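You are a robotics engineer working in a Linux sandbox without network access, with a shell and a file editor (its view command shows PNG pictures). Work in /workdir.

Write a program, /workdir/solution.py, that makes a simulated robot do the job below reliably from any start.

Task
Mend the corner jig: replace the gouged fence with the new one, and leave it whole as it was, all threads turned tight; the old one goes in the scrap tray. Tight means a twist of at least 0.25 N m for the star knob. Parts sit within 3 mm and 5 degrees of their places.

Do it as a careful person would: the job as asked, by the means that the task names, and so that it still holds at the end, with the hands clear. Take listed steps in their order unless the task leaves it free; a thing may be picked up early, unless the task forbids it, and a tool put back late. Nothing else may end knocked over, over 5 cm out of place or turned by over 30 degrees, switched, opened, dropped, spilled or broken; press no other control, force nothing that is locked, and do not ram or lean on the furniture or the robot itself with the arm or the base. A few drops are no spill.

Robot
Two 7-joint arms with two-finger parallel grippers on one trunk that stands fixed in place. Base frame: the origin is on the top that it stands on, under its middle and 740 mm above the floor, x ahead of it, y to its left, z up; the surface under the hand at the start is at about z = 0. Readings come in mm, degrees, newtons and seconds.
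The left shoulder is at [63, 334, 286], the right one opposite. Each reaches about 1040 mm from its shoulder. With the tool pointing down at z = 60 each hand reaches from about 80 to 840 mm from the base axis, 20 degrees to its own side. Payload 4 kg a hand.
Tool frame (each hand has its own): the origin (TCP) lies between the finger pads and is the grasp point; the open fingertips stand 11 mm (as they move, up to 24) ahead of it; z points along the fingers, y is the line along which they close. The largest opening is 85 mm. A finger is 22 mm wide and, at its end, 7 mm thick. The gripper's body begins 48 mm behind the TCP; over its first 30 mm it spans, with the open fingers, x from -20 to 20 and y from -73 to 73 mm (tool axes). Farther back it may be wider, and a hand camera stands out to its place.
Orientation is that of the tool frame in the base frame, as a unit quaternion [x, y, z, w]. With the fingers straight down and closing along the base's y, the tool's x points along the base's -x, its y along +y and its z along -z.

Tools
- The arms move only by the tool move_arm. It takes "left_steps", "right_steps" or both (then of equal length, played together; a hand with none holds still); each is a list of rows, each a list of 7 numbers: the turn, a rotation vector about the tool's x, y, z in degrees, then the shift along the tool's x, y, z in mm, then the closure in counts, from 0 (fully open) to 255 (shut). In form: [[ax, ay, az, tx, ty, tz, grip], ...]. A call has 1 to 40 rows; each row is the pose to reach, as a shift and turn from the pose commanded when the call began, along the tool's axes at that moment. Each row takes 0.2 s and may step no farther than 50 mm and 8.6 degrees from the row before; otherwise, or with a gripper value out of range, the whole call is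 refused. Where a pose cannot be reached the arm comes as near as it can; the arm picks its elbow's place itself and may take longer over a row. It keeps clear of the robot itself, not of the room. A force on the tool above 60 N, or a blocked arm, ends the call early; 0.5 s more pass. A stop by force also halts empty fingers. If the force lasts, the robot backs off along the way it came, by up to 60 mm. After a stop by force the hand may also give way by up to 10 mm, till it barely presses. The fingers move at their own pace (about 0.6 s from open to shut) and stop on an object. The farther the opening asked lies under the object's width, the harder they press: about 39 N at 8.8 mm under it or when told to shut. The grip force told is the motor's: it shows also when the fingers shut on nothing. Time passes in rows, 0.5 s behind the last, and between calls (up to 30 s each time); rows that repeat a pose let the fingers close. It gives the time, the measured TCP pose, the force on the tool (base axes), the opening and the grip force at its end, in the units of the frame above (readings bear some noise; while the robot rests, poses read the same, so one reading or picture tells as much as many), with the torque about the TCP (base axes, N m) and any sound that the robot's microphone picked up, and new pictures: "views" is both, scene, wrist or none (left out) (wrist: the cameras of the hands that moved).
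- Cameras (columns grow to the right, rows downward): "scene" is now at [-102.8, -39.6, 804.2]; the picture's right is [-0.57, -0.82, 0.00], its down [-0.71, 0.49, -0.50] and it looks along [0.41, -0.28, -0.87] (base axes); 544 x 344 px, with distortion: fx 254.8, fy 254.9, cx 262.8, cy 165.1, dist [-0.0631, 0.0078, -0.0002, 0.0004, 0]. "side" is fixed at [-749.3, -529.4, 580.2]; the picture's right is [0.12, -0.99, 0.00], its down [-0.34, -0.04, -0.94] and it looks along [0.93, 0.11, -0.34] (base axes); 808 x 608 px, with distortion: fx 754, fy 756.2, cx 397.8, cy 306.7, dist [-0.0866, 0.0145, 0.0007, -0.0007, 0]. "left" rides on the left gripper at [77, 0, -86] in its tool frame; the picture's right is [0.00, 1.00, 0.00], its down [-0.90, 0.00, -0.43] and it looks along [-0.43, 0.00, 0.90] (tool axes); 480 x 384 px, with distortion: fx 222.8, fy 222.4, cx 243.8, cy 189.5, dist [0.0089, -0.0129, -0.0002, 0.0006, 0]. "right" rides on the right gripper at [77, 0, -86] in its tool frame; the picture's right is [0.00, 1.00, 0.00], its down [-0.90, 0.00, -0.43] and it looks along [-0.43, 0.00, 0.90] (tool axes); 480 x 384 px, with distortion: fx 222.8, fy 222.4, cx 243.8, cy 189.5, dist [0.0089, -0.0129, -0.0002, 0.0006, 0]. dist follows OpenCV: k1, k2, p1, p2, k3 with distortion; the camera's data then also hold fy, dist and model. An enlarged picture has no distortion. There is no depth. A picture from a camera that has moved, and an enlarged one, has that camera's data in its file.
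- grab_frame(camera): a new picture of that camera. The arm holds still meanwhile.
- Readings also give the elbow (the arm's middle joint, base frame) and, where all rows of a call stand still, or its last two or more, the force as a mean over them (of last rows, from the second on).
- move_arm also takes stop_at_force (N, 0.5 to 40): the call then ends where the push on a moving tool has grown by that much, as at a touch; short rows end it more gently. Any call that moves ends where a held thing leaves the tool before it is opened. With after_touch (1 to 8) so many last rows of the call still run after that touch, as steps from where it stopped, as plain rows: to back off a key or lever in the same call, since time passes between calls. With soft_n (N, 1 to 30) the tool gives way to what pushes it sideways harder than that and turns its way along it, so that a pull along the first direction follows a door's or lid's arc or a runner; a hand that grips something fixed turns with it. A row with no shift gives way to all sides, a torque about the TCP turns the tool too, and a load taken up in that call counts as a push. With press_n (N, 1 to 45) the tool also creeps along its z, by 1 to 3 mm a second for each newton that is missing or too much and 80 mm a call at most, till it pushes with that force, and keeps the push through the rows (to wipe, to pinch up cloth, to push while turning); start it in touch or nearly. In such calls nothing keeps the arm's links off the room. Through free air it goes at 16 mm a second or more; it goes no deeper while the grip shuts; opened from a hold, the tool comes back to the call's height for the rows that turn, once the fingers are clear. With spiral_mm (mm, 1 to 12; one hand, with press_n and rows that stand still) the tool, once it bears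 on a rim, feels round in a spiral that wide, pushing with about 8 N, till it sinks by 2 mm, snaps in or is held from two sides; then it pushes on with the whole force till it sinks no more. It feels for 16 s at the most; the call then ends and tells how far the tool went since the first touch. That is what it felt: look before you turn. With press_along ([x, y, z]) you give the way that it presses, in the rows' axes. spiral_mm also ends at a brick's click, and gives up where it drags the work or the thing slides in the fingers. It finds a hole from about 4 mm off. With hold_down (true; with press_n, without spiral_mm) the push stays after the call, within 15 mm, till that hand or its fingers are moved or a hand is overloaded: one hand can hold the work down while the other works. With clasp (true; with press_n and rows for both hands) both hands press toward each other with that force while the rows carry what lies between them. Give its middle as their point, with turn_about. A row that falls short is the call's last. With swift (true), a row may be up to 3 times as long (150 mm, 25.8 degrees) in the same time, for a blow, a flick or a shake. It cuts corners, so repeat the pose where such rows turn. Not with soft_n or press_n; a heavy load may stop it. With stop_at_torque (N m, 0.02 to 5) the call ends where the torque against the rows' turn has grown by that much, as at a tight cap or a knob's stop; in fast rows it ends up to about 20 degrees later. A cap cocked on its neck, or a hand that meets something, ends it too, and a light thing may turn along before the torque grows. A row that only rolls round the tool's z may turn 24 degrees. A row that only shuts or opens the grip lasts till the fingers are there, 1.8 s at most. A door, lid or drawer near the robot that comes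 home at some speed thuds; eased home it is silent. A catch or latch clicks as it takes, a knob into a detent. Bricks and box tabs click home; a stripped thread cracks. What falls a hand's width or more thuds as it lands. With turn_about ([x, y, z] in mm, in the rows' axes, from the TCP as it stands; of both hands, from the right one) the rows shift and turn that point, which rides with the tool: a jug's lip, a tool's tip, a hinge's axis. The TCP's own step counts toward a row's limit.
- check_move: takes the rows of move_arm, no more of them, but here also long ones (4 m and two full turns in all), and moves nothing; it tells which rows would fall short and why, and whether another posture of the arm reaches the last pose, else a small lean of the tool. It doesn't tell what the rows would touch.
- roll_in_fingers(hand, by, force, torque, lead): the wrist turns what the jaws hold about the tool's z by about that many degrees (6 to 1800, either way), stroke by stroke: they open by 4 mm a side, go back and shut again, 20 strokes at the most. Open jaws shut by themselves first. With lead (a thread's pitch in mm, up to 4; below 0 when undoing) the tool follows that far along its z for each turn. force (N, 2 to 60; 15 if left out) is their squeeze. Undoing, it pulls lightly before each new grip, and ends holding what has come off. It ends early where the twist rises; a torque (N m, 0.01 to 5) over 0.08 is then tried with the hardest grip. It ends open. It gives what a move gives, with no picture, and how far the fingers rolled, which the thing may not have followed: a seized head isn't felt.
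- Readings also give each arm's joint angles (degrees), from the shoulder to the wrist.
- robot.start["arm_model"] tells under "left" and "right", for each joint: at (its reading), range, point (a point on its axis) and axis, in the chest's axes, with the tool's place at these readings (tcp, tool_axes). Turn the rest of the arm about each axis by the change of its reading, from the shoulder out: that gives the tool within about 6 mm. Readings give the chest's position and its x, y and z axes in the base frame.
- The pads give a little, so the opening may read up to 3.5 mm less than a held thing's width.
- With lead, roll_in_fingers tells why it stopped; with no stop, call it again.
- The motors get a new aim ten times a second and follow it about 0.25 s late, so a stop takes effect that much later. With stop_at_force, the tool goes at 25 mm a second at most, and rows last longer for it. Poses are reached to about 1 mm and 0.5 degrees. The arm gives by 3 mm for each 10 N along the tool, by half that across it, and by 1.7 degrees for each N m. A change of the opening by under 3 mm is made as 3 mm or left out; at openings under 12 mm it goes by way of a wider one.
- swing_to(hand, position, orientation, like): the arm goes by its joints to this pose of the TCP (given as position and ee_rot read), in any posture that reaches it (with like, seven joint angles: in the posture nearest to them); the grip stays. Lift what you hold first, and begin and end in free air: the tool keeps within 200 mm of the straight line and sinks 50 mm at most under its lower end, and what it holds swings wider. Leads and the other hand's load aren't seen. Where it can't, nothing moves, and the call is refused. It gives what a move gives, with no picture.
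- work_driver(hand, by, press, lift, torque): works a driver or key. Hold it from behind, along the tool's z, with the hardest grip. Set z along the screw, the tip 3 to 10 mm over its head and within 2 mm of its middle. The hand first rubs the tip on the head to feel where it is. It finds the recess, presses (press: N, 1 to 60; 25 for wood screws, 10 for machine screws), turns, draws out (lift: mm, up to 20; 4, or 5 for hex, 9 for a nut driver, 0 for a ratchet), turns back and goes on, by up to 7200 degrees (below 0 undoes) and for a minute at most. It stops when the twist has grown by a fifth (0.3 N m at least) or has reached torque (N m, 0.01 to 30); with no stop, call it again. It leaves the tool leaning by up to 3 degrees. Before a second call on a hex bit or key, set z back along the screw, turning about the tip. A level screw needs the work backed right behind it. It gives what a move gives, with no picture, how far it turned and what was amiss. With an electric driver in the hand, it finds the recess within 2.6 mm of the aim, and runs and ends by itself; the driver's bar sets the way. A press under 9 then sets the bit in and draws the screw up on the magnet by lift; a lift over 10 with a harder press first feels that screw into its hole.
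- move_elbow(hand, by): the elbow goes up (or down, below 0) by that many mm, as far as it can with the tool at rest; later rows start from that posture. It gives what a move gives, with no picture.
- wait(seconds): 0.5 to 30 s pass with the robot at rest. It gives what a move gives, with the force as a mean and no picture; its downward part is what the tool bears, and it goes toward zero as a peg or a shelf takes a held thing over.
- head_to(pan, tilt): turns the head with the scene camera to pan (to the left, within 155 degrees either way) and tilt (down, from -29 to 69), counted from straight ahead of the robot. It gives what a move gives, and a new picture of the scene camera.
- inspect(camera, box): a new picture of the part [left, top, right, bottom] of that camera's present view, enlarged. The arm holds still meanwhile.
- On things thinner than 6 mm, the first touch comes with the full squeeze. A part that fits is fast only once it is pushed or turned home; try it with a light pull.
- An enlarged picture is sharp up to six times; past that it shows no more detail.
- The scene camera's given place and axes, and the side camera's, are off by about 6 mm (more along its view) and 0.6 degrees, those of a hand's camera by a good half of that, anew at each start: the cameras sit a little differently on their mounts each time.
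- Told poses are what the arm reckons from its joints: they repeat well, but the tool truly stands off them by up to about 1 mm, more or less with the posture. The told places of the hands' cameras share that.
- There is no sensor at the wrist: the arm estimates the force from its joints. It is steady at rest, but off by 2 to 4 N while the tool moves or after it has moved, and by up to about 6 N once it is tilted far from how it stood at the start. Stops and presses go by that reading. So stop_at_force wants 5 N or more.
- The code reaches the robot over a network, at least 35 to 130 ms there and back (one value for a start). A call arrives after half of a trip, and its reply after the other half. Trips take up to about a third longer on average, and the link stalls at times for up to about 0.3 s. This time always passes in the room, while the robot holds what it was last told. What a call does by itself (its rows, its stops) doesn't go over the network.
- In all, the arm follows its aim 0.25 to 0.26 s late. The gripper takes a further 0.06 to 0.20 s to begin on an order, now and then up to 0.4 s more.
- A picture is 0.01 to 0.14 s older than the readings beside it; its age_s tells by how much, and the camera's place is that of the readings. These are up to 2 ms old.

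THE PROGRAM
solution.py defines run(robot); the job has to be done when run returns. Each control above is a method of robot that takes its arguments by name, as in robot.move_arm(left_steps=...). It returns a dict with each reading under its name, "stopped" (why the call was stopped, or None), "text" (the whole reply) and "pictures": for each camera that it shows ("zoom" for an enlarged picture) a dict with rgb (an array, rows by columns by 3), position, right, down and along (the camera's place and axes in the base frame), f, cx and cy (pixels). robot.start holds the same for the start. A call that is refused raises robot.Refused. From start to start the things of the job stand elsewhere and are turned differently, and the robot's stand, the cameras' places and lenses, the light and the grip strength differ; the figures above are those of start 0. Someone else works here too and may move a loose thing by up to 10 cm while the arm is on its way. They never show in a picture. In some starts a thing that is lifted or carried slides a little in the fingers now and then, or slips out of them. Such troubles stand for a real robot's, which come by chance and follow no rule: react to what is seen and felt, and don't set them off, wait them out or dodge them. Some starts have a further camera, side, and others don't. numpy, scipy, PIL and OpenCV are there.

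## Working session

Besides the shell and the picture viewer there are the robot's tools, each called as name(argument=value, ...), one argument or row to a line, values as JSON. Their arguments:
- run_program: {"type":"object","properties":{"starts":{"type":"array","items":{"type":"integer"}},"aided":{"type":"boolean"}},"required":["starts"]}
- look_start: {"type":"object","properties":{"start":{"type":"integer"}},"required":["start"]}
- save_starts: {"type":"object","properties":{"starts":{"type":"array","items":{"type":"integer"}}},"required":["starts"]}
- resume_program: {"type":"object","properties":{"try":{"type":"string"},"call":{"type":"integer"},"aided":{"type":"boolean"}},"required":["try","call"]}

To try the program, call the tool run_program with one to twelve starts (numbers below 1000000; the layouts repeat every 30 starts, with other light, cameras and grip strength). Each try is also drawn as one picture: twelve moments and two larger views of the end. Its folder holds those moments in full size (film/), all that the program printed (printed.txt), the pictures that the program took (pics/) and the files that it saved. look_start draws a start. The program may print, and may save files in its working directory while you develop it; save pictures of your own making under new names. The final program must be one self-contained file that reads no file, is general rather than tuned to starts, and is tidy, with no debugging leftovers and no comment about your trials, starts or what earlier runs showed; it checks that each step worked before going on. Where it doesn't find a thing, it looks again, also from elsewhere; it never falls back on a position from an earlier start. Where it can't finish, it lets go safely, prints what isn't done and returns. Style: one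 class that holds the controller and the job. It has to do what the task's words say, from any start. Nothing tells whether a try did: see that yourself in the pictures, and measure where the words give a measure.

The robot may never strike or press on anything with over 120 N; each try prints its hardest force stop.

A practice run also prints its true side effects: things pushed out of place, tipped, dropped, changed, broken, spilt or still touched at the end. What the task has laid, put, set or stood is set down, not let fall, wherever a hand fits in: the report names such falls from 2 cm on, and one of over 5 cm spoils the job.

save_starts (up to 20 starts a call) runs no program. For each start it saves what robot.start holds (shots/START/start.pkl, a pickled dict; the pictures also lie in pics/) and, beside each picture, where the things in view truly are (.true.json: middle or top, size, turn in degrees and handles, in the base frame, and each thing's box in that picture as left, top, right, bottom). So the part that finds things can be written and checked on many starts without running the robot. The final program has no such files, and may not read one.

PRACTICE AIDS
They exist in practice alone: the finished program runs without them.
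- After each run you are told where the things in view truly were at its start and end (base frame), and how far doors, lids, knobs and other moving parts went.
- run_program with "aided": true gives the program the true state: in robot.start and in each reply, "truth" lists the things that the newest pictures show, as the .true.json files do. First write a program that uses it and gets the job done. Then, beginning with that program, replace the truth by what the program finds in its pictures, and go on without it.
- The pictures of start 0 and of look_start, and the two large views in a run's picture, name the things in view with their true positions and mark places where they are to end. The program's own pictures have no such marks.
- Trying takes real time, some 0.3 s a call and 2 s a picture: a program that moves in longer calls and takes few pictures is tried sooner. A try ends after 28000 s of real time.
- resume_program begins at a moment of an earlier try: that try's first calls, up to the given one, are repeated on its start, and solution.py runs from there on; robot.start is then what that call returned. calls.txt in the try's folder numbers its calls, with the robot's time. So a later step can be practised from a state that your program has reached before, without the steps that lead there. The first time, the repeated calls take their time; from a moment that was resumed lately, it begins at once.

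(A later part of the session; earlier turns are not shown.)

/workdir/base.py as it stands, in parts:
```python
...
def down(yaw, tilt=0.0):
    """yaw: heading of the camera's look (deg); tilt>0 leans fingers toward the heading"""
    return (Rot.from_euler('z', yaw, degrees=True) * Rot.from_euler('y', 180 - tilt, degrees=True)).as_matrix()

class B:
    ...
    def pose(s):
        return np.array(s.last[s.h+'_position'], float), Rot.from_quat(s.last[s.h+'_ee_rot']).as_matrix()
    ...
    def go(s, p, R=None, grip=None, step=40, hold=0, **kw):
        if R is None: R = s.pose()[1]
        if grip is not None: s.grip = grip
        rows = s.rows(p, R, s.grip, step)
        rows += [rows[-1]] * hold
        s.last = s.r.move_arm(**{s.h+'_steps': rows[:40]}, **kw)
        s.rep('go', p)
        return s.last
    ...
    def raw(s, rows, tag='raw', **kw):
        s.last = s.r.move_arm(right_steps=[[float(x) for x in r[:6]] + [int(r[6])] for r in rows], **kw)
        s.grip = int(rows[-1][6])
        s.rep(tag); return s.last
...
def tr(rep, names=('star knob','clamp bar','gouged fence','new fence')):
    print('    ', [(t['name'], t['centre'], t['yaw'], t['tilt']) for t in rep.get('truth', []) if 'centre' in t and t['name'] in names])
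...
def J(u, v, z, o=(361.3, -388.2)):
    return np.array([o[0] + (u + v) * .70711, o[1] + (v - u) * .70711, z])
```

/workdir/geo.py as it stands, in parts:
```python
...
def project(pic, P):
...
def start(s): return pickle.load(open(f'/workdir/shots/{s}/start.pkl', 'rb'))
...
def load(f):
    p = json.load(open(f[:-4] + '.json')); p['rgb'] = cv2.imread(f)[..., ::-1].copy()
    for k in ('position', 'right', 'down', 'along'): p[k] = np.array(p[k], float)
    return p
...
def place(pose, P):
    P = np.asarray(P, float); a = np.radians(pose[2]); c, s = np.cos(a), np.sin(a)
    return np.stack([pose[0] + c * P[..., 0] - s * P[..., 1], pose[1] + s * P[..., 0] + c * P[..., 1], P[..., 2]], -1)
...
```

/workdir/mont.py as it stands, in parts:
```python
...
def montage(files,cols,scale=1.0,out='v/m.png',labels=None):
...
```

```bash
cd /workdir; cat base.py > solution.py; cat >> solution.py <<'E'

def run(robot):
    b = B(robot); b.grip = 255
    def yaw(): return np.degrees(np.arctan2(-b.pose()[1][1,0], -b.pose()[1][0,0]))
    def rep(*a):
        L = b.last; p, R = b.pose()
        print(a[0], '%.1f' % yaw(), L['time'], L['right_position'], 'F', L['right_wrist_force'], 'T', L['right_torque'][2], 'w', L['right_gripper_width'], (L['stopped'] or '')[:160], [l for l in L['text'].split('\n') if not l.startswith(('left', 'chest', 'right', 'time', 'stopped', 'head'))])
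    b.rep = lambda *a: None
    N = ['star knob', 'jig plate']
    for k in range(8):
        b.raw([[0, 0, 3.0, 0, 0, 0, 255]] * 2); rep('nudge')
        if abs(b.last['right_torque'][2]) > 1.0: break
    tr(robot.grab_frame(camera='right'), N)
    b.last = robot.wait(seconds=2); rep('wait')
    for k in range(12):
        b.raw([[0, 0, -3.0, 0, 0, 0, 255]] * 2); rep('undo')
    b.raw([[0, 0, -10.0 * i, 0, 0, 0, 255] for i in range(1, 10)]); rep('undo')
    tr(robot.grab_frame(camera='right'), N)
    b.last = robot.roll_in_fingers(hand='right', by=720, lead=1.0, torque=0.35, force=30); rep('roll')
    tr(robot.grab_frame(camera='right'), N)
    b.last = robot.roll_in_fingers(hand='right', by=90, lead=1.0, torque=0.5, force=30); rep('roll')
    tr(robot.grab_frame(camera='right'), N)
E
```

```text
(no output)
```

resume_program(
  try="runs/007_start0",
  call=176,
  aided=true,
)

```text
start 0: the program ran to its end; ended at 392 s after 28 calls; force stops 0; side effects: none; picture: runs/008_start0/film.png
truly, at the start (base frame, mm): new fence middle [188.0, -196.0, 9.0], turned 3.0 degrees; clamp bar middle [356.0, -367.0, 40.0], turned -45.0 degrees; star knob middle [434.0, -379.0, 59.0], turned -45.0 degrees; star knob middle [278.0, -347.0, 59.0], turned -45.0 degrees; gouged fence middle [358.0, -381.0, 26.0], turned -45.0 degrees; scrap tray top [573.0, -572.0, 4.0], turned -45.0 degrees; jig plate middle [361.0, -388.0, 26.0], turned -45.0 degrees; scrap tray middle [573.0, -572.0, 18.0], turned -45.0 degrees; jig leaflet middle [641.0, -261.0, 133.0], turned -29.0 degrees
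truly, at the end (base frame, mm): new fence middle [188.0, -196.0, 9.0], turned 3.0 degrees; clamp bar middle [356.0, -366.0, 40.0], turned -44.0 degrees; star knob middle [434.0, -377.0, 59.0], turned 129.0 degrees; star knob middle [278.0, -348.0, 59.0], turned -44.0 degrees; gouged fence middle [358.0, -381.0, 26.0], turned -44.0 degrees; scrap tray top [573.0, -572.0, 4.0], turned -45.0 degrees; jig plate middle [362.0, -388.0, 26.0], turned -44.0 degrees; jig leaflet middle [641.0, -261.0, 133.0], turned -29.0 degrees; scrap tray middle [573.0, -572.0, 18.0], turned -45.0 degrees
 T 0.59 w 34.9  []
nudge 121.0 341.8 [433.7, -377.2, 74.7] F [0.9, -2.8, 4.5] T 0.77 w 34.9  []
nudge 118.3 342.8 [433.8, -377.2, 74.7] F [-1.4, -1.3, 1.5] T 0.64 w 34.9  []
nudge 115.2 343.7 [433.7, -377.4, 74.7] F [1.6, -2.8, 2.7] T 0.71 w 34.9  []
nudge 112.2 344.6 [433.8, -377.4, 74.6] F [-2.2, -1.2, 1.3] T 0.67 w 34.9  []
nudge 109.3 345.6 [433.8, -377.5, 74.6] F [-0.5, -1.0, 1.1] T 0.28 w 35.3  []
nudge 106.6 346.6 [433.8, -377.5, 74.5] F [1.0, -3.8, 1.3] T 0.81 w 35.3  []
     [('star knob', [434.0, -378.0, 59.0], 109.0, 0), ('star knob', [278.0, -347.0, 59.0], -45.0, 0), ('jig plate', [361.0, -388.0, 26.0], -45.0, 0)]
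wait 106.1 349.1 [433.8, -377.4, 74.3] F [-0.6, -3.5, 3.5] T 0.79 w 35.3  []
undo 107.8 350.8 [433.9, -377.5, 74.5] F [-0.3, -0.8, 0.6] T -0.31 w 34.4  []
undo 109.7 351.8 [433.8, -377.6, 74.5] F [-1.3, -2.2, 0.8] T -0.76 w 34.4  []
undo 112.8 352.7 [433.4, -376.8, 74.5] F [-1.7, -1.1, 3.0] T -0.57 w 34.9  []
undo 116.0 353.7 [433.5, -376.7, 74.5] F [-2.6, -1.1, 0.9] T -1.02 w 34.9  []
undo 119.0 354.6 [433.4, -376.9, 74.6] F [-1.5, -0.2, 1.7] T -0.9 w 34.9  []
undo 122.2 355.6 [433.5, -376.8, 74.6] F [0.5, 1.5, 1.6] T -0.21 w 34.9  []
undo 125.0 356.5 [433.4, -377.1, 74.7] F [2.3, 2.2, 1.1] T -0.54 w 34.9  []
undo 128.3 357.4 [433.3, -377.2, 74.8] F [-2.0, -2.3, 1.4] T -0.65 w 34.9  []
undo 131.3 358.4 [433.2, -377.5, 74.8] F [-0.5, -1.9, 1.3] T -0.28 w 34.9  []
undo 134.5 359.3 [433.2, -377.7, 74.9] F [-0.7, -0.7, 1.2] T -0.62 w 34.9  []
undo 137.7 360.3 [433.2, -377.7, 75.0] F [-0.7, -2.2, 1.1] T -0.44 w 34.4  []
undo 140.8 361.2 [433.3, -377.7, 75.1] F [0.4, -1.1, 1.0] T -0.38 w 34.4  []
undo -128.9 363.6 [433.8, -378.2, 75.2] F [-1.0, -4.8, 0.9] T -0.07 w 34.9  []
     [('star knob', [434.0, -377.0, 59.0], -129.0, 0), ('star knob', [278.0, -348.0, 59.0], -44.0, 0), ('jig plate', [362.0, -388.0, 26.0], -44.0, 0)]
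roll 136.8 379.3 [434.5, -377.7, 73.8] F [-0.4, -1.1, 0.2] T -0.23 w 51.2 the twist at the wrist rose to the torque asked for ['fingers rolled: 72.0', 'strokes: 3']
     [('star knob', [434.0, -377.0, 59.0], 136.0, 0), ('star knob', [278.0, -348.0, 59.0], -44.0, 0), ('jig plate', [362.0, -388.0, 26.0], -44.0, 0)]
roll 129.4 391.6 [434.4, -377.6, 73.7] F [-0.7, -1.1, 0.7] T -0.12 w 51.2 the twist at the wrist rose to the torque asked for ['fingers rolled: 1.0', 'strokes: 2']
     [('star knob', [434.0, -377.0, 59.0], 129.0, 0), ('star knob', [278.0, -348.0, 59.0], -44.0, 0), ('jig plate', [362.0, -388.0, 26.0], -44.0, 0)]
```

```bash
cd /workdir; R=$(ls -d runs/* | tail -1); echo $R; cut -c1-300 $R/printed.txt | sed "s/, / /g; s/('star knob' .278.0 -347.0 59.0. -45.0 0)//" | head -16
```

```text
runs/008_start0
nudge 126.8 339.9 [433.7 -377.2 74.8] F [0.2 -1.3 0.7] T 0.05 w 34.4  []
nudge 123.9 340.9 [433.7 -377.2 74.7] F [-0.3 -1.7 0.8] T 0.59 w 34.9  []
nudge 121.0 341.8 [433.7 -377.2 74.7] F [0.9 -2.8 4.5] T 0.77 w 34.9  []
nudge 118.3 342.8 [433.8 -377.2 74.7] F [-1.4 -1.3 1.5] T 0.64 w 34.9  []
nudge 115.2 343.7 [433.7 -377.4 74.7] F [1.6 -2.8 2.7] T 0.71 w 34.9  []
nudge 112.2 344.6 [433.8 -377.4 74.6] F [-2.2 -1.2 1.3] T 0.67 w 34.9  []
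nudge 109.3 345.6 [433.8 -377.5 74.6] F [-0.5 -1.0 1.1] T 0.28 w 35.3  []
nudge 106.6 346.6 [433.8 -377.5 74.5] F [1.0 -3.8 1.3] T 0.81 w 35.3  []
     [('star knob' [434.0 -378.0 59.0] 109.0 0)  ('jig plate' [361.0 -388.0 26.0] -45.0 0)]
wait 106.1 349.1 [433.8 -377.4 74.3] F [-0.6 -3.5 3.5] T 0.79 w 35.3  []
undo 107.8 350.8 [433.9 -377.5 74.5] F [-0.3 -0.8 0.6] T -0.31 w 34.4  []
undo 109.7 351.8 [433.8 -377.6 74.5] F [-1.3 -2.2 0.8] T -0.76 w 34.4  []
undo 112.8 352.7 [433.4 -376.8 74.5] F [-1.7 -1.1 3.0] T -0.57 w 34.9  []
undo 116.0 353.7 [433.5 -376.7 74.5] F [-2.6 -1.1 0.9] T -1.02 w 34.9  []
undo 119.0 354.6 [433.4 -376.9 74.6] F [-1.5 -0.2 1.7] T -0.9 w 34.9  []
undo 122.2 355.6 [433.5 -376.8 74.6] F [0.5 1.5 1.6] T -0.21 w 34.9  []
```

```bash
cd /workdir
cat > t6.py <<'E'
from geo import *; from mont import montage
def truth(s,name):
    for f in glob.glob(f'shots/{s}/pics/*.true.json'):
        for t in json.load(open(f))['things']:
            if t['name']==name and 'centre' in t: return t
def poly(im,pic,P,col):
    uv=project(pic,np.array(P,float))
    if np.isfinite(uv).all(): cv2.polylines(im,[np.int32(uv*16)],True,col,1,cv2.LINE_AA,4)
def box(im,pic,lo,hi,col,T=lambda p:p):
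    c=np.array([[lo[0],lo[1]],[hi[0],lo[1]],[hi[0],hi[1]],[lo[0],hi[1]]])
    for z in (lo[2],hi[2]): poly(im,pic,T(np.c_[c,[z]*4]),col)
    for q in c: poly(im,pic,T(np.array([[*q,lo[2]],[*q,hi[2]]])),col)
if __name__=='__main__':
  ims=[]
  for s in (1,2,5,12):
    st=start(s); pic=st['pictures']['side']; im=pic['rgb'][...,::-1].copy(); t=truth(s,'jig leaflet'); ps=[*t['centre'][:2],t['yaw']]
    poly(im,pic,place(ps,[[-210,-96,0],[210,-96,0],[210,50,265],[-210,50,265]]),(0,0,255))
    poly(im,pic,place(ps,[[-210,-96,0],[210,-96,0],[210,96,0],[-210,96,0]]),(255,0,0))
    box(im,pic,(-85,-35,0),(75,35,100),(0,255,0))
    poly(im,pic,[[0,0,100],[-120,0,800]],(0,255,255))
    a=np.radians(np.arange(0,360,20))
    for z in (0,150,286): poly(im,pic,np.c_[60+48*np.cos(a),-330+48*np.sin(a),np.full(len(a),z)],(255,0,255))
    for h in ('left','right'):
        p=np.array(st[h+'_position']); R=Rot.from_quat(st[h+'_ee_rot']).as_matrix(); T=lambda P:P@R.T+p
        box(im,pic,(55,-22,-125),(105,22,-75),(0,255,0),T); box(im,pic,(-20,-73,-78),(20,73,-30),(255,255,0),T); box(im,pic,(-45,-45,-170),(75,45,-140),(0,128,255),T)
    ims.append(im)
  montage(ims,2,1,'v/m1.png')
E
python3 t6.py
```

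```text
(no output)
```

View /workdir/v/m1.png

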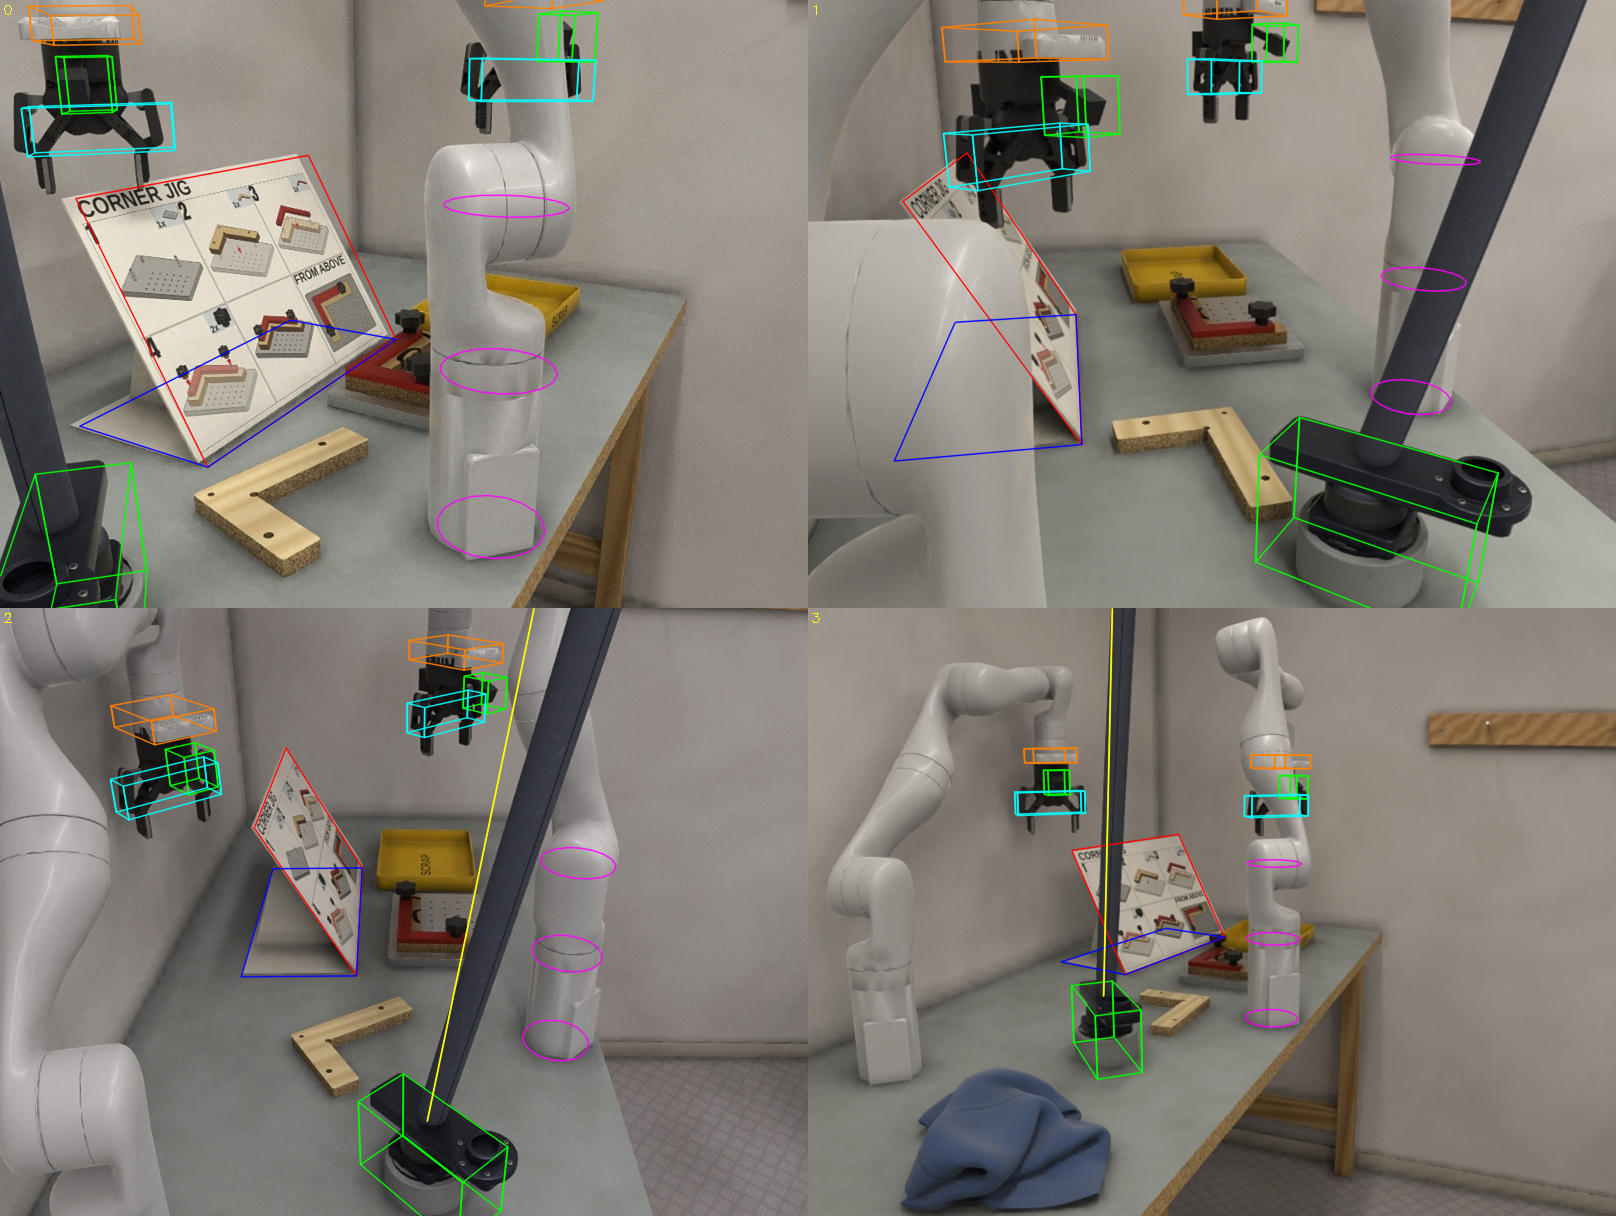

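```bash
cd /workdir
cat base.py > solution.py; cat >> solution.py <<'E'

def run(robot):
    b = B(robot); b.rep = lambda *a: None
    T = {t['name']: t for t in robot.start['truth'] if 'centre' in t}
    pickle.dump(robot.start['truth'], open('truth.pkl', 'wb'))
    b.h = 'left'; p, R = b.pose()
    b.go(p + [0, 0, 40], R); b.go([210, 190, 480], R); print(b.last['left_position'], b.last['left_joint angles'], b.last['left_elbow'])
    b.h = 'right'; p, R = b.pose()
    b.go([p[0], p[1], 330], R)
    for be, r in [(-35, 430), (-5, 400), (25, 340), (55, 290)]:
        b.go([60 + r * np.cos(np.radians(be)), -330 + r * np.sin(np.radians(be)), 330], down(be + 90), views='wrist')
        print(b.last['right_joint angles'], b.last['stopped'])
    o = T['jig plate']['centre'][:2]
    b.go(J(0, -30, 330, o), down(135))
    for yaw, u, v, z in [(135, -70, -20, 190), (50, 70, -20, 120), (135, 0, -40, 100), (215, 70, -50, 190), (290, 30, -20, 110)]:
        b.go(J(u, v, z, o), down(yaw), views='wrist')
        print(b.last['right_joint angles'], b.last['stopped'])
E
```

```text
(no output)
```

run_program(
  starts=[1,2,3,4,5,7,8,9,13,14,22,23],
  aided=true,
)

```text
start 1: the program ran to its end; ended at 29 s after 13 calls; force stops 0; side effects: none; picture: runs/009_start1/film.png
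truly, at the start (base frame, mm): new fence middle [138.0, -199.0, 9.0], turned -60.0 degrees; clamp bar middle [356.0, -367.0, 40.0], turned -45.0 degrees; star knob middle [434.0, -379.0, 59.0], turned -45.0 degrees; star knob middle [278.0, -347.0, 59.0], turned -45.0 degrees; gouged fence middle [358.0, -381.0, 26.0], turned -45.0 degrees; scrap tray top [573.0, -572.0, 4.0], turned -45.0 degrees; jig leaflet middle [450.0, -163.0, 133.0], turned -43.0 degrees; jig plate middle [361.0, -388.0, 26.0], turned -45.0 degrees; scrap tray middle [573.0, -572.0, 18.0], turned -45.0 degrees
truly, at the end (base frame, mm): new fence middle [138.0, -199.0, 9.0], turned -60.0 degrees; clamp bar middle [356.0, -367.0, 40.0], turned -45.0 degrees; star knob middle [434.0, -379.0, 59.0], turned -45.0 degrees; star knob middle [278.0, -347.0, 59.0], turned -45.0 degrees; gouged fence middle [358.0, -381.0, 26.0], turned -45.0 degrees; scrap tray top [573.0, -572.0, 4.0], turned -45.0 degrees; jig plate middle [361.0, -388.0, 26.0], turned -45.0 degrees; jig leaflet middle [450.0, -163.0, 133.0], turned -43.0 degrees; scrap tray middle [573.0, -572.0, 18.0], turned -45.0 degrees
[210.7, 189.3, 481.0] [48.2, -13.0, 3.6, 85.5, 0.8, 107.5, 135.6] [1.1, 404.0, 696.0]
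[-13.7, 17.7, 30.0, 83.0, -8.7, 82.1, -81.1] None
[7.8, 12.1, 16.6, 88.8, -3.6, 79.1, -86.1] None
[26.0, 4.5, 1.1, 97.5, 0.2, 78.1, -89.8] None
[39.9, -1.9, -14.3, 104.0, -0.6, 78.0, -89.0] None
[14.7, -0.2, 20.5, 131.3, -0.2, 49.2, -38.9] None
[9.3, 25.6, 39.2, 119.7, -23.6, 42.7, -85.1] None
[-5.4, 18.6, 14.9, 133.2, -9.4, 28.7, -17.3] None
[-25.2, 13.6, -0.6, 114.8, 0.0, 51.4, 59.8] None
[-30.7, 21.8, -17.3, 125.0, 11.4, 34.9, 115.0] None

start 2: the program ran to its end; ended at 28 s after 13 calls; force stops 0; side effects: none; picture: runs/009_start2/film.png
truly, at the start (base frame, mm): new fence middle [188.0, -44.0, 9.0], turned 138.0 degrees; clamp bar middle [356.0, -367.0, 40.0], turned -45.0 degrees; star knob middle [434.0, -379.0, 59.0], turned -45.0 degrees; star knob middle [278.0, -347.0, 59.0], turned -45.0 degrees; gouged fence middle [358.0, -381.0, 26.0], turned -45.0 degrees; scrap tray top [573.0, -572.0, 4.0], turned -45.0 degrees; jig leaflet middle [535.0, -111.0, 133.0], turned -46.0 degrees; jig plate middle [361.0, -388.0, 26.0], turned -45.0 degrees; scrap tray middle [573.0, -572.0, 18.0], turned -45.0 degrees
truly, at the end (base frame, mm): new fence middle [188.0, -44.0, 9.0], turned 138.0 degrees; clamp bar middle [356.0, -367.0, 40.0], turned -45.0 degrees; star knob middle [434.0, -379.0, 59.0], turned -45.0 degrees; star knob middle [278.0, -347.0, 59.0], turned -45.0 degrees; gouged fence middle [358.0, -381.0, 26.0], turned -45.0 degrees; scrap tray top [573.0, -572.0, 4.0], turned -45.0 degrees; jig plate middle [361.0, -388.0, 26.0], turned -45.0 degrees; scrap tray middle [573.0, -572.0, 18.0], turned -45.0 degrees; jig leaflet middle [535.0, -111.0, 133.0], turned -46.0 degrees
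[209.0, 191.1, 479.6] [49.7, -13.5, 4.6, 86.1, 1.1, 107.3, 135.1] [1.1, 407.9, 694.9]
[-2.6, 19.7, 47.0, 83.6, -14.5, 83.1, -75.1] None
[21.3, 13.3, 34.1, 89.1, -7.4, 79.8, -81.8] None
[41.0, 4.2, 17.7, 98.0, -1.2, 78.1, -88.3] None
[55.4, -2.5, 0.6, 104.8, 0.0, 77.6, -89.6] None
[37.3, -1.3, 43.3, 132.1, 0.9, 48.8, -39.7] None
[20.0, 30.7, 56.0, 120.0, -35.1, 47.4, -72.6] None
[7.6, 19.9, 31.7, 133.4, -20.1, 31.2, -5.0] None
[-10.8, 13.5, 17.0, 115.4, -5.2, 51.5, 65.4] None
[-17.2, 20.5, -0.4, 125.6, 0.5, 34.1, 126.7] None

start 3: the program ran to its end; ended at 29 s after 13 calls; force stops 0; side effects: none; picture: runs/009_start3/film.png
truly, at the start (base frame, mm): new fence middle [199.0, -126.0, 9.0], turned -30.0 degrees; clamp bar middle [356.0, -367.0, 40.0], turned -45.0 degrees; star knob middle [434.0, -379.0, 59.0], turned -45.0 degrees; star knob middle [278.0, -347.0, 59.0], turned -45.0 degrees; gouged fence middle [358.0, -381.0, 26.0], turned -45.0 degrees; scrap tray top [573.0, -572.0, 4.0], turned -45.0 degrees; jig plate middle [361.0, -388.0, 26.0], turned -45.0 degrees; scrap tray middle [573.0, -572.0, 18.0], turned -45.0 degrees; jig leaflet middle [600.0, -244.0, 133.0], turned -48.0 degrees
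truly, at the end (base frame, mm): new fence middle [199.0, -126.0, 9.0], turned -30.0 degrees; clamp bar middle [356.0, -367.0, 40.0], turned -45.0 degrees; star knob middle [434.0, -379.0, 59.0], turned -45.0 degrees; star knob middle [278.0, -347.0, 59.0], turned -45.0 degrees; gouged fence middle [358.0, -381.0, 26.0], turned -45.0 degrees; scrap tray top [573.0, -572.0, 4.0], turned -45.0 degrees; jig plate middle [361.0, -388.0, 26.0], turned -45.0 degrees; scrap tray middle [573.0, -572.0, 18.0], turned -45.0 degrees; jig leaflet middle [600.0, -244.0, 133.0], turned -48.0 degrees
[210.4, 190.3, 481.3] [44.5, -13.1, 1.3, 85.5, 0.2, 107.5, 136.9] [-4.0, 401.0, 696.0]
[-9.4, 18.5, 36.7, 83.4, -11.0, 82.2, -78.4] None
[13.1, 12.8, 23.5, 88.4, -5.1, 79.9, -84.8] None
[31.7, 4.3, 7.5, 98.0, -0.4, 77.8, -89.1] None
[46.1, -2.4, -8.8, 104.6, 0.0, 77.6, -89.4] None
[22.7, -0.7, 29.2, 131.7, 0.0, 48.9, -38.4] None
[13.5, 27.2, 45.8, 119.8, -28.1, 44.1, -80.2] None
[-0.4, 19.0, 21.1, 133.0, -13.1, 29.9, -13.1] None
[-19.6, 13.7, 6.2, 114.8, -1.9, 51.7, 61.8] None
[-26.1, 20.9, -11.5, 125.4, 7.4, 34.2, 119.2] None

start 4: the program ran to its end; ended at 28 s after 13 calls; force stops 0; side effects: none; picture: runs/009_start4/film.png
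truly, at the start (base frame, mm): new fence middle [184.0, -208.0, 9.0], turned -146.0 degrees; clamp bar middle [356.0, -367.0, 40.0], turned -45.0 degrees; star knob middle [434.0, -379.0, 59.0], turned -45.0 degrees; star knob middle [278.0, -347.0, 59.0], turned -45.0 degrees; gouged fence middle [358.0, -381.0, 26.0], turned -45.0 degrees; scrap tray top [573.0, -572.0, 4.0], turned -45.0 degrees; jig leaflet middle [585.0, -200.0, 133.0], turned -55.0 degrees; jig plate middle [361.0, -388.0, 26.0], turned -45.0 degrees; scrap tray middle [573.0, -572.0, 18.0], turned -45.0 degrees
truly, at the end (base frame, mm): new fence middle [184.0, -208.0, 9.0], turned -146.0 degrees; clamp bar middle [356.0, -367.0, 40.0], turned -45.0 degrees; star knob middle [434.0, -379.0, 59.0], turned -45.0 degrees; star knob middle [278.0, -347.0, 59.0], turned -45.0 degrees; gouged fence middle [358.0, -381.0, 26.0], turned -45.0 degrees; scrap tray top [573.0, -572.0, 4.0], turned -45.0 degrees; jig plate middle [361.0, -388.0, 26.0], turned -45.0 degrees; scrap tray middle [573.0, -572.0, 18.0], turned -45.0 degrees; jig leaflet middle [585.0, -200.0, 133.0], turned -55.0 degrees
[209.5, 190.2, 480.7] [31.0, -13.2, -7.5, 85.5, -1.9, 107.3, 141.1] [-20.1, 385.0, 695.2]
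[-13.3, 17.7, 30.8, 83.0, -9.0, 82.1, -80.9] None
[8.9, 12.2, 17.2, 88.6, -3.2, 79.5, -86.5] None
[26.2, 4.1, 1.9, 97.9, -0.5, 77.7, -89.2] None
[40.3, -2.0, -13.7, 104.3, -0.5, 77.7, -88.8] None
[15.0, -0.4, 20.9, 131.6, 0.3, 48.5, -39.4] None
[9.4, 25.8, 39.4, 119.6, -23.6, 42.5, -85.2] None
[-6.1, 18.6, 14.7, 133.1, -9.9, 29.2, -16.1] None
[-25.1, 13.6, -0.3, 114.7, -0.2, 51.5, 60.1] None
[-29.8, 21.7, -16.9, 125.2, 11.5, 34.8, 114.5] None

start 5: the program ran to its end; ended at 30 s after 13 calls; force stops 0; side effects: none; picture: runs/009_start5/film.png
truly, at the start (base frame, mm): new fence middle [230.0, -112.0, 9.0], turned -102.0 degrees; clamp bar middle [391.0, -402.0, 40.0], turned -45.0 degrees; star knob middle [469.0, -414.0, 59.0], turned -45.0 degrees; star knob middle [313.0, -383.0, 59.0], turned -45.0 degrees; gouged fence middle [393.0, -417.0, 26.0], turned -45.0 degrees; scrap tray top [609.0, -608.0, 4.0], turned -45.0 degrees; jig plate middle [397.0, -424.0, 26.0], turned -45.0 degrees; jig leaflet middle [611.0, -296.0, 133.0], turned -42.0 degrees; scrap tray middle [609.0, -608.0, 18.0], turned -45.0 degrees
truly, at the end (base frame, mm): new fence middle [230.0, -112.0, 9.0], turned -102.0 degrees; clamp bar middle [391.0, -402.0, 40.0], turned -45.0 degrees; star knob middle [469.0, -414.0, 59.0], turned -45.0 degrees; star knob middle [313.0, -383.0, 59.0], turned -45.0 degrees; gouged fence middle [393.0, -417.0, 26.0], turned -45.0 degrees; scrap tray top [609.0, -608.0, 4.0], turned -45.0 degrees; jig plate middle [397.0, -424.0, 26.0], turned -45.0 degrees; jig leaflet middle [611.0, -296.0, 133.0], turned -42.0 degrees; scrap tray middle [609.0, -608.0, 18.0], turned -45.0 degrees
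[209.3, 190.0, 480.4] [20.4, -13.5, -14.4, 85.4, -3.5, 107.5, 144.5] [-32.1, 369.9, 695.0]
[-3.6, 19.2, 45.1, 83.8, -13.6, 82.4, -75.8] None
[19.9, 13.3, 32.3, 88.6, -7.0, 80.1, -82.8] None
[39.4, 4.1, 15.8, 98.0, -1.1, 78.2, -88.1] None
[53.8, -2.3, -1.3, 104.6, 0.2, 77.7, -90.0] None
[30.4, 6.1, 46.6, 126.4, -5.2, 49.3, -25.9] None
[15.3, 36.5, 57.0, 111.7, -38.6, 53.3, -68.4] None
[2.5, 24.5, 32.1, 125.5, -22.7, 35.6, 1.1] None
[-14.6, 19.1, 16.4, 107.3, -6.7, 54.1, 69.1] None
[-22.5, 24.8, -2.3, 117.7, 1.8, 37.7, 128.9] None

start 7: the program ran to its end; ended at 29 s after 13 calls; force stops 0; side effects: none; picture: runs/009_start7/film.png
truly, at the start (base frame, mm): new fence middle [194.0, -172.0, 9.0], turned -66.0 degrees; clamp bar middle [427.0, -437.0, 40.0], turned -45.0 degrees; star knob middle [505.0, -450.0, 59.0], turned -45.0 degrees; star knob middle [349.0, -418.0, 59.0], turned -45.0 degrees; gouged fence middle [429.0, -452.0, 26.0], turned -45.0 degrees; scrap tray top [644.0, -643.0, 4.0], turned -45.0 degrees; jig plate middle [432.0, -459.0, 26.0], turned -45.0 degrees; scrap tray middle [644.0, -643.0, 18.0], turned -45.0 degrees; jig leaflet middle [677.0, -314.0, 133.0], turned -38.0 degrees
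truly, at the end (base frame, mm): new fence middle [194.0, -172.0, 9.0], turned -66.0 degrees; clamp bar middle [427.0, -437.0, 40.0], turned -45.0 degrees; star knob middle [505.0, -450.0, 59.0], turned -45.0 degrees; star knob middle [349.0, -418.0, 59.0], turned -45.0 degrees; gouged fence middle [429.0, -452.0, 26.0], turned -45.0 degrees; scrap tray top [644.0, -643.0, 4.0], turned -45.0 degrees; jig plate middle [432.0, -459.0, 26.0], turned -45.0 degrees; scrap tray middle [644.0, -643.0, 18.0], turned -45.0 degrees; jig leaflet middle [677.0, -314.0, 133.0], turned -38.0 degrees
[209.7, 189.6, 479.2] [46.0, -13.2, 2.0, 85.9, 0.5, 107.1, 136.1] [-3.1, 403.2, 696.0]
[-17.2, 17.0, 25.0, 83.2, -7.3, 81.6, -82.4] None
[4.1, 12.8, 12.0, 88.0, -2.6, 79.8, -87.5] None
[22.2, 4.3, -3.4, 97.9, 0.8, 77.8, -90.4] None
[35.4, -1.8, -17.9, 103.9, -1.0, 77.8, -88.3] None
[2.1, 10.9, 22.0, 119.1, -4.9, 51.0, -22.4] None
[0.5, 35.9, 39.5, 102.2, -28.3, 52.4, -78.4] None
[-13.3, 27.1, 15.6, 116.8, -11.7, 37.5, -8.3] None
[-31.7, 24.6, -3.7, 97.8, 1.9, 57.4, 62.4] None
[-39.1, 31.1, -22.1, 108.8, 16.5, 43.2, 117.8] None

start 8: the program ran to its end; ended at 29 s after 13 calls; force stops 0; side effects: none; picture: runs/009_start8/film.png
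truly, at the start (base frame, mm): new fence middle [260.0, -311.0, 9.0], turned -119.0 degrees; clamp bar middle [427.0, -437.0, 40.0], turned -45.0 degrees; star knob middle [505.0, -450.0, 59.0], turned -45.0 degrees; star knob middle [349.0, -418.0, 59.0], turned -45.0 degrees; gouged fence middle [428.0, -452.0, 26.0], turned -45.0 degrees; scrap tray top [644.0, -643.0, 4.0], turned -45.0 degrees; jig plate middle [432.0, -459.0, 26.0], turned -45.0 degrees; jig leaflet middle [561.0, -191.0, 133.0], turned -53.0 degrees; scrap tray middle [644.0, -643.0, 18.0], turned -45.0 degrees
truly, at the end (base frame, mm): new fence middle [260.0, -311.0, 9.0], turned -119.0 degrees; clamp bar middle [427.0, -437.0, 40.0], turned -45.0 degrees; star knob middle [505.0, -450.0, 59.0], turned -45.0 degrees; star knob middle [349.0, -418.0, 59.0], turned -45.0 degrees; gouged fence middle [428.0, -452.0, 26.0], turned -45.0 degrees; scrap tray top [644.0, -643.0, 4.0], turned -45.0 degrees; jig plate middle [432.0, -459.0, 26.0], turned -45.0 degrees; scrap tray middle [644.0, -643.0, 18.0], turned -45.0 degrees; jig leaflet middle [561.0, -191.0, 133.0], turned -53.0 degrees
[209.0, 189.4, 480.6] [30.7, -13.1, -8.0, 85.4, -1.9, 107.5, 141.0] [-20.0, 383.8, 695.1]
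[-12.1, 17.8, 32.7, 83.4, -9.8, 81.9, -79.6] None
[10.4, 12.8, 19.4, 88.1, -3.9, 79.9, -86.2] None
[28.1, 4.3, 4.1, 97.8, -0.5, 77.9, -89.0] None
[42.5, -2.5, -12.2, 104.9, 0.0, 77.2, -89.5] None
[9.5, 11.7, 31.9, 119.0, -8.0, 51.6, -18.5] None
[5.3, 38.1, 47.1, 102.6, -33.3, 54.2, -74.3] None
[-7.9, 27.3, 22.5, 117.3, -16.6, 38.0, -3.2] None
[-26.9, 25.0, 3.5, 97.3, -1.9, 58.2, 65.8] None
[-33.9, 30.1, -14.5, 109.0, 10.8, 42.2, 123.3] None

start 9: the program ran to its end; ended at 28 s after 13 calls; force stops 0; side effects: none; picture: runs/009_start9/film.png
truly, at the start (base frame, mm): new fence middle [188.0, -246.0, 9.0], turned 144.0 degrees; clamp bar middle [356.0, -367.0, 40.0], turned -45.0 degrees; star knob middle [434.0, -379.0, 59.0], turned -45.0 degrees; star knob middle [278.0, -347.0, 59.0], turned -45.0 degrees; gouged fence middle [358.0, -381.0, 26.0], turned -45.0 degrees; scrap tray top [573.0, -572.0, 4.0], turned -45.0 degrees; jig leaflet middle [561.0, -158.0, 133.0], turned -45.0 degrees; scrap tray middle [573.0, -572.0, 18.0], turned -45.0 degrees; jig plate middle [361.0, -388.0, 26.0], turned -45.0 degrees
truly, at the end (base frame, mm): new fence middle [188.0, -246.0, 9.0], turned 144.0 degrees; clamp bar middle [356.0, -367.0, 40.0], turned -45.0 degrees; star knob middle [434.0, -379.0, 59.0], turned -45.0 degrees; star knob middle [278.0, -347.0, 59.0], turned -45.0 degrees; gouged fence middle [358.0, -381.0, 26.0], turned -45.0 degrees; scrap tray top [573.0, -572.0, 4.0], turned -45.0 degrees; jig plate middle [361.0, -388.0, 26.0], turned -45.0 degrees; scrap tray middle [573.0, -572.0, 18.0], turned -45.0 degrees; jig leaflet middle [561.0, -158.0, 133.0], turned -45.0 degrees
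[209.0, 190.1, 480.3] [32.3, -13.2, -6.8, 85.5, -1.6, 107.4, 140.6] [-19.0, 386.0, 695.1]
[-16.5, 17.4, 26.4, 82.9, -7.8, 81.7, -82.1] None
[5.1, 12.3, 13.1, 88.7, -2.7, 79.2, -86.9] None
[23.1, 4.6, -2.1, 97.4, 0.2, 78.2, -90.1] None
[37.1, -2.1, -17.3, 104.3, -0.3, 77.5, -89.2] None
[12.1, -0.2, 17.5, 131.5, 0.4, 48.5, -40.1] None
[6.5, 24.8, 35.3, 119.7, -21.8, 41.6, -86.9] None
[-8.0, 18.4, 11.8, 133.1, -7.2, 28.9, -19.2] None
[-27.9, 13.8, -3.7, 114.7, 1.0, 51.6, 58.4] None
[-33.2, 22.1, -20.4, 124.9, 12.9, 35.2, 113.8] None

start 13: the program ran to its end; ended at 29 s after 13 calls; force stops 0; side effects: none; picture: runs/009_start13/film.png
truly, at the start (base frame, mm): new fence middle [189.0, -164.0, 9.0], turned 180.0 degrees; clamp bar middle [427.0, -437.0, 40.0], turned -45.0 degrees; star knob middle [505.0, -450.0, 59.0], turned -45.0 degrees; star knob middle [349.0, -418.0, 59.0], turned -45.0 degrees; gouged fence middle [429.0, -452.0, 26.0], turned -45.0 degrees; scrap tray top [644.0, -643.0, 4.0], turned -45.0 degrees; jig plate middle [432.0, -459.0, 26.0], turned -45.0 degrees; jig leaflet middle [642.0, -329.0, 133.0], turned -44.0 degrees; scrap tray middle [644.0, -643.0, 18.0], turned -45.0 degrees
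truly, at the end (base frame, mm): new fence middle [189.0, -164.0, 9.0], turned 180.0 degrees; clamp bar middle [427.0, -437.0, 40.0], turned -45.0 degrees; star knob middle [505.0, -450.0, 59.0], turned -45.0 degrees; star knob middle [349.0, -418.0, 59.0], turned -45.0 degrees; gouged fence middle [429.0, -452.0, 26.0], turned -45.0 degrees; scrap tray top [644.0, -643.0, 4.0], turned -45.0 degrees; jig plate middle [432.0, -459.0, 26.0], turned -45.0 degrees; jig leaflet middle [642.0, -329.0, 133.0], turned -44.0 degrees; scrap tray middle [644.0, -643.0, 18.0], turned -45.0 degrees
[209.9, 190.6, 479.8] [56.4, -13.7, 9.0, 86.1, 2.2, 107.3, 132.9] [9.9, 414.8, 695.0]
[-15.3, 17.4, 28.0, 83.1, -8.3, 81.8, -81.6] None
[6.2, 12.7, 14.7, 88.2, -3.2, 79.8, -86.2] None
[24.8, 4.3, -0.8, 97.9, 0.7, 77.6, -90.6] None
[38.0, -2.4, -15.5, 104.3, -1.0, 77.6, -88.2] None
[3.2, 11.1, 24.3, 119.0, -6.2, 51.1, -20.8] None
[2.2, 36.5, 42.2, 102.4, -30.2, 53.0, -76.9] None
[-11.4, 27.2, 18.1, 117.1, -13.4, 37.6, -6.3] None
[-29.6, 24.8, -1.1, 97.5, 1.0, 57.8, 63.2] None
[-37.1, 30.7, -18.7, 108.8, 13.6, 42.6, 120.9] None

start 14: the program ran to its end; ended at 29 s after 13 calls; force stops 0; side effects: none; picture: runs/009_start14/film.png
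truly, at the start (base frame, mm): new fence middle [209.0, -24.0, 9.0], turned 156.0 degrees; clamp bar middle [356.0, -367.0, 40.0], turned -45.0 degrees; star knob middle [434.0, -379.0, 59.0], turned -45.0 degrees; star knob middle [278.0, -347.0, 59.0], turned -45.0 degrees; gouged fence middle [358.0, -381.0, 26.0], turned -45.0 degrees; scrap tray top [573.0, -572.0, 4.0], turned -45.0 degrees; scrap tray middle [573.0, -572.0, 18.0], turned -45.0 degrees; jig plate middle [361.0, -388.0, 26.0], turned -45.0 degrees; jig leaflet middle [649.0, -248.0, 133.0], turned -53.0 degrees
truly, at the end (base frame, mm): new fence middle [209.0, -24.0, 9.0], turned 156.0 degrees; clamp bar middle [356.0, -367.0, 40.0], turned -45.0 degrees; star knob middle [434.0, -379.0, 59.0], turned -45.0 degrees; star knob middle [278.0, -347.0, 59.0], turned -45.0 degrees; gouged fence middle [358.0, -381.0, 26.0], turned -45.0 degrees; scrap tray top [573.0, -572.0, 4.0], turned -45.0 degrees; jig plate middle [361.0, -388.0, 26.0], turned -45.0 degrees; scrap tray middle [573.0, -572.0, 18.0], turned -45.0 degrees; jig leaflet middle [649.0, -248.0, 133.0], turned -53.0 degrees
[209.9, 190.7, 480.0] [30.3, -13.3, -7.8, 85.7, -2.1, 107.2, 141.7] [-20.9, 384.1, 695.2]
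[-15.9, 17.1, 26.7, 83.4, -7.6, 81.5, -82.2] None
[5.2, 12.4, 13.4, 88.4, -2.9, 79.4, -86.7] None
[23.1, 4.3, -1.8, 97.6, 0.0, 77.8, -89.8] None
[37.2, -1.8, -17.1, 104.0, -0.3, 78.1, -89.2] None
[12.2, -0.1, 17.8, 131.2, 0.0, 49.1, -39.5] None
[6.6, 24.8, 35.7, 119.8, -21.6, 41.6, -87.4] None
[-8.6, 18.4, 11.4, 133.1, -8.0, 28.8, -18.4] None
[-28.1, 13.8, -4.0, 114.5, 1.0, 51.7, 59.0] None
[-33.0, 22.1, -20.3, 125.1, 13.3, 35.1, 113.1] None

start 22: the program ran to its end; ended at 29 s after 13 calls; force stops 0; side effects: none; picture: runs/009_start22/film.png
truly, at the start (base frame, mm): new fence middle [241.0, -137.0, 9.0], turned -57.0 degrees; clamp bar middle [427.0, -437.0, 40.0], turned -45.0 degrees; star knob middle [505.0, -450.0, 59.0], turned -45.0 degrees; star knob middle [349.0, -418.0, 59.0], turned -45.0 degrees; gouged fence middle [428.0, -452.0, 26.0], turned -45.0 degrees; scrap tray top [644.0, -643.0, 4.0], turned -45.0 degrees; jig plate middle [432.0, -459.0, 26.0], turned -45.0 degrees; scrap tray middle [644.0, -643.0, 18.0], turned -45.0 degrees; jig leaflet middle [682.0, -348.0, 133.0], turned -52.0 degrees
truly, at the end (base frame, mm): new fence middle [241.0, -137.0, 9.0], turned -57.0 degrees; clamp bar middle [427.0, -437.0, 40.0], turned -45.0 degrees; star knob middle [505.0, -450.0, 59.0], turned -45.0 degrees; star knob middle [349.0, -418.0, 59.0], turned -45.0 degrees; gouged fence middle [428.0, -452.0, 26.0], turned -45.0 degrees; scrap tray top [644.0, -643.0, 4.0], turned -45.0 degrees; jig plate middle [432.0, -459.0, 26.0], turned -45.0 degrees; scrap tray middle [644.0, -643.0, 18.0], turned -45.0 degrees; jig leaflet middle [682.0, -348.0, 133.0], turned -52.0 degrees
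[209.5, 189.5, 480.2] [24.1, -13.3, -12.2, 85.4, -2.9, 107.4, 143.1] [-27.0, 374.8, 694.9]
[-21.6, 16.9, 18.8, 82.8, -5.3, 81.5, -84.2] None
[-0.6, 12.3, 5.9, 88.2, -1.3, 79.3, -89.1] None
[16.9, 4.8, -8.8, 97.4, 0.9, 77.9, -90.5] None
[30.5, -2.1, -23.4, 104.1, -0.6, 77.6, -88.6] None
[-2.2, 11.0, 17.5, 118.9, -4.2, 51.0, -23.0] None
[-2.2, 34.5, 34.7, 102.3, -24.3, 50.8, -82.3] None
[-17.1, 26.7, 10.6, 116.9, -8.3, 36.9, -11.7] None
[-35.5, 25.2, -9.0, 97.3, 4.5, 57.9, 59.9] None
[-42.1, 32.2, -26.6, 108.5, 20.3, 44.1, 114.4] None

start 23: the program ran to its end; ended at 29 s after 13 calls; force stops 0; side effects: none; picture: runs/009_start23/film.png
truly, at the start (base frame, mm): new fence middle [126.0, -113.0, 9.0], turned -97.0 degrees; clamp bar middle [356.0, -367.0, 40.0], turned -45.0 degrees; star knob middle [434.0, -379.0, 59.0], turned -45.0 degrees; star knob middle [278.0, -347.0, 59.0], turned -45.0 degrees; gouged fence middle [358.0, -381.0, 26.0], turned -45.0 degrees; scrap tray top [573.0, -572.0, 4.0], turned -45.0 degrees; jig leaflet middle [553.0, -225.0, 133.0], turned -40.0 degrees; scrap tray middle [573.0, -572.0, 18.0], turned -45.0 degrees; jig plate middle [361.0, -388.0, 26.0], turned -45.0 degrees
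truly, at the end (base frame, mm): new fence middle [126.0, -113.0, 9.0], turned -97.0 degrees; clamp bar middle [356.0, -367.0, 40.0], turned -45.0 degrees; star knob middle [434.0, -379.0, 59.0], turned -45.0 degrees; star knob middle [278.0, -347.0, 59.0], turned -45.0 degrees; gouged fence middle [358.0, -381.0, 26.0], turned -45.0 degrees; scrap tray top [573.0, -572.0, 4.0], turned -45.0 degrees; jig plate middle [361.0, -388.0, 26.0], turned -45.0 degrees; jig leaflet middle [553.0, -225.0, 133.0], turned -40.0 degrees; scrap tray middle [573.0, -572.0, 18.0], turned -45.0 degrees
[210.4, 189.6, 480.9] [36.0, -12.8, -4.3, 85.3, -1.0, 107.6, 139.5] [-12.9, 389.0, 696.0]
[-31.8, 16.5, 4.7, 82.8, -1.3, 80.7, -88.3] None
[-13.6, 13.1, -10.7, 87.5, 2.5, 79.8, -92.6] None
[3.1, 5.2, -23.8, 97.2, 2.3, 77.9, -92.1] None
[16.3, -1.7, -37.0, 103.5, -0.9, 78.1, -87.9] None
[-5.4, 0.2, 0.5, 131.0, -0.1, 48.8, -39.0] None
[-7.7, 22.6, 16.1, 119.4, -9.7, 38.9, -99.9] None
[-22.1, 18.7, -5.8, 132.4, 4.0, 28.9, -31.8] None
[-46.5, 16.2, -26.8, 113.6, 8.9, 52.7, 49.9] None
[-48.4, 26.6, -41.4, 124.7, 28.9, 38.1, 97.2] None
```

```bash
cd /workdir; ls -d runs/* | tail -12 > v/sets.txt; cat v/sets.txt | tr '\n' ' '; ls $(head -1 v/sets.txt)/pics/*.png
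```

```text
runs/009_start1 runs/009_start13 runs/009_start14 runs/009_start2 runs/009_start22 runs/009_start23 runs/009_start3 runs/009_start4 runs/009_start5 runs/009_start7 runs/009_start8 runs/009_start9 runs/009_start1/pics/000_left.png
runs/009_start1/pics/000_right.png
runs/009_start1/pics/000_scene.png
runs/009_start1/pics/000_side.png
runs/009_start1/pics/004_right.png
runs/009_start1/pics/006_right.png
runs/009_start1/pics/007_right.png
runs/009_start1/pics/009_right.png
runs/009_start1/pics/011_right.png
runs/009_start1/pics/013_right.png
runs/009_start1/pics/014_right.png
runs/009_start1/pics/016_right.png
runs/009_start1/pics/017_right.png
```

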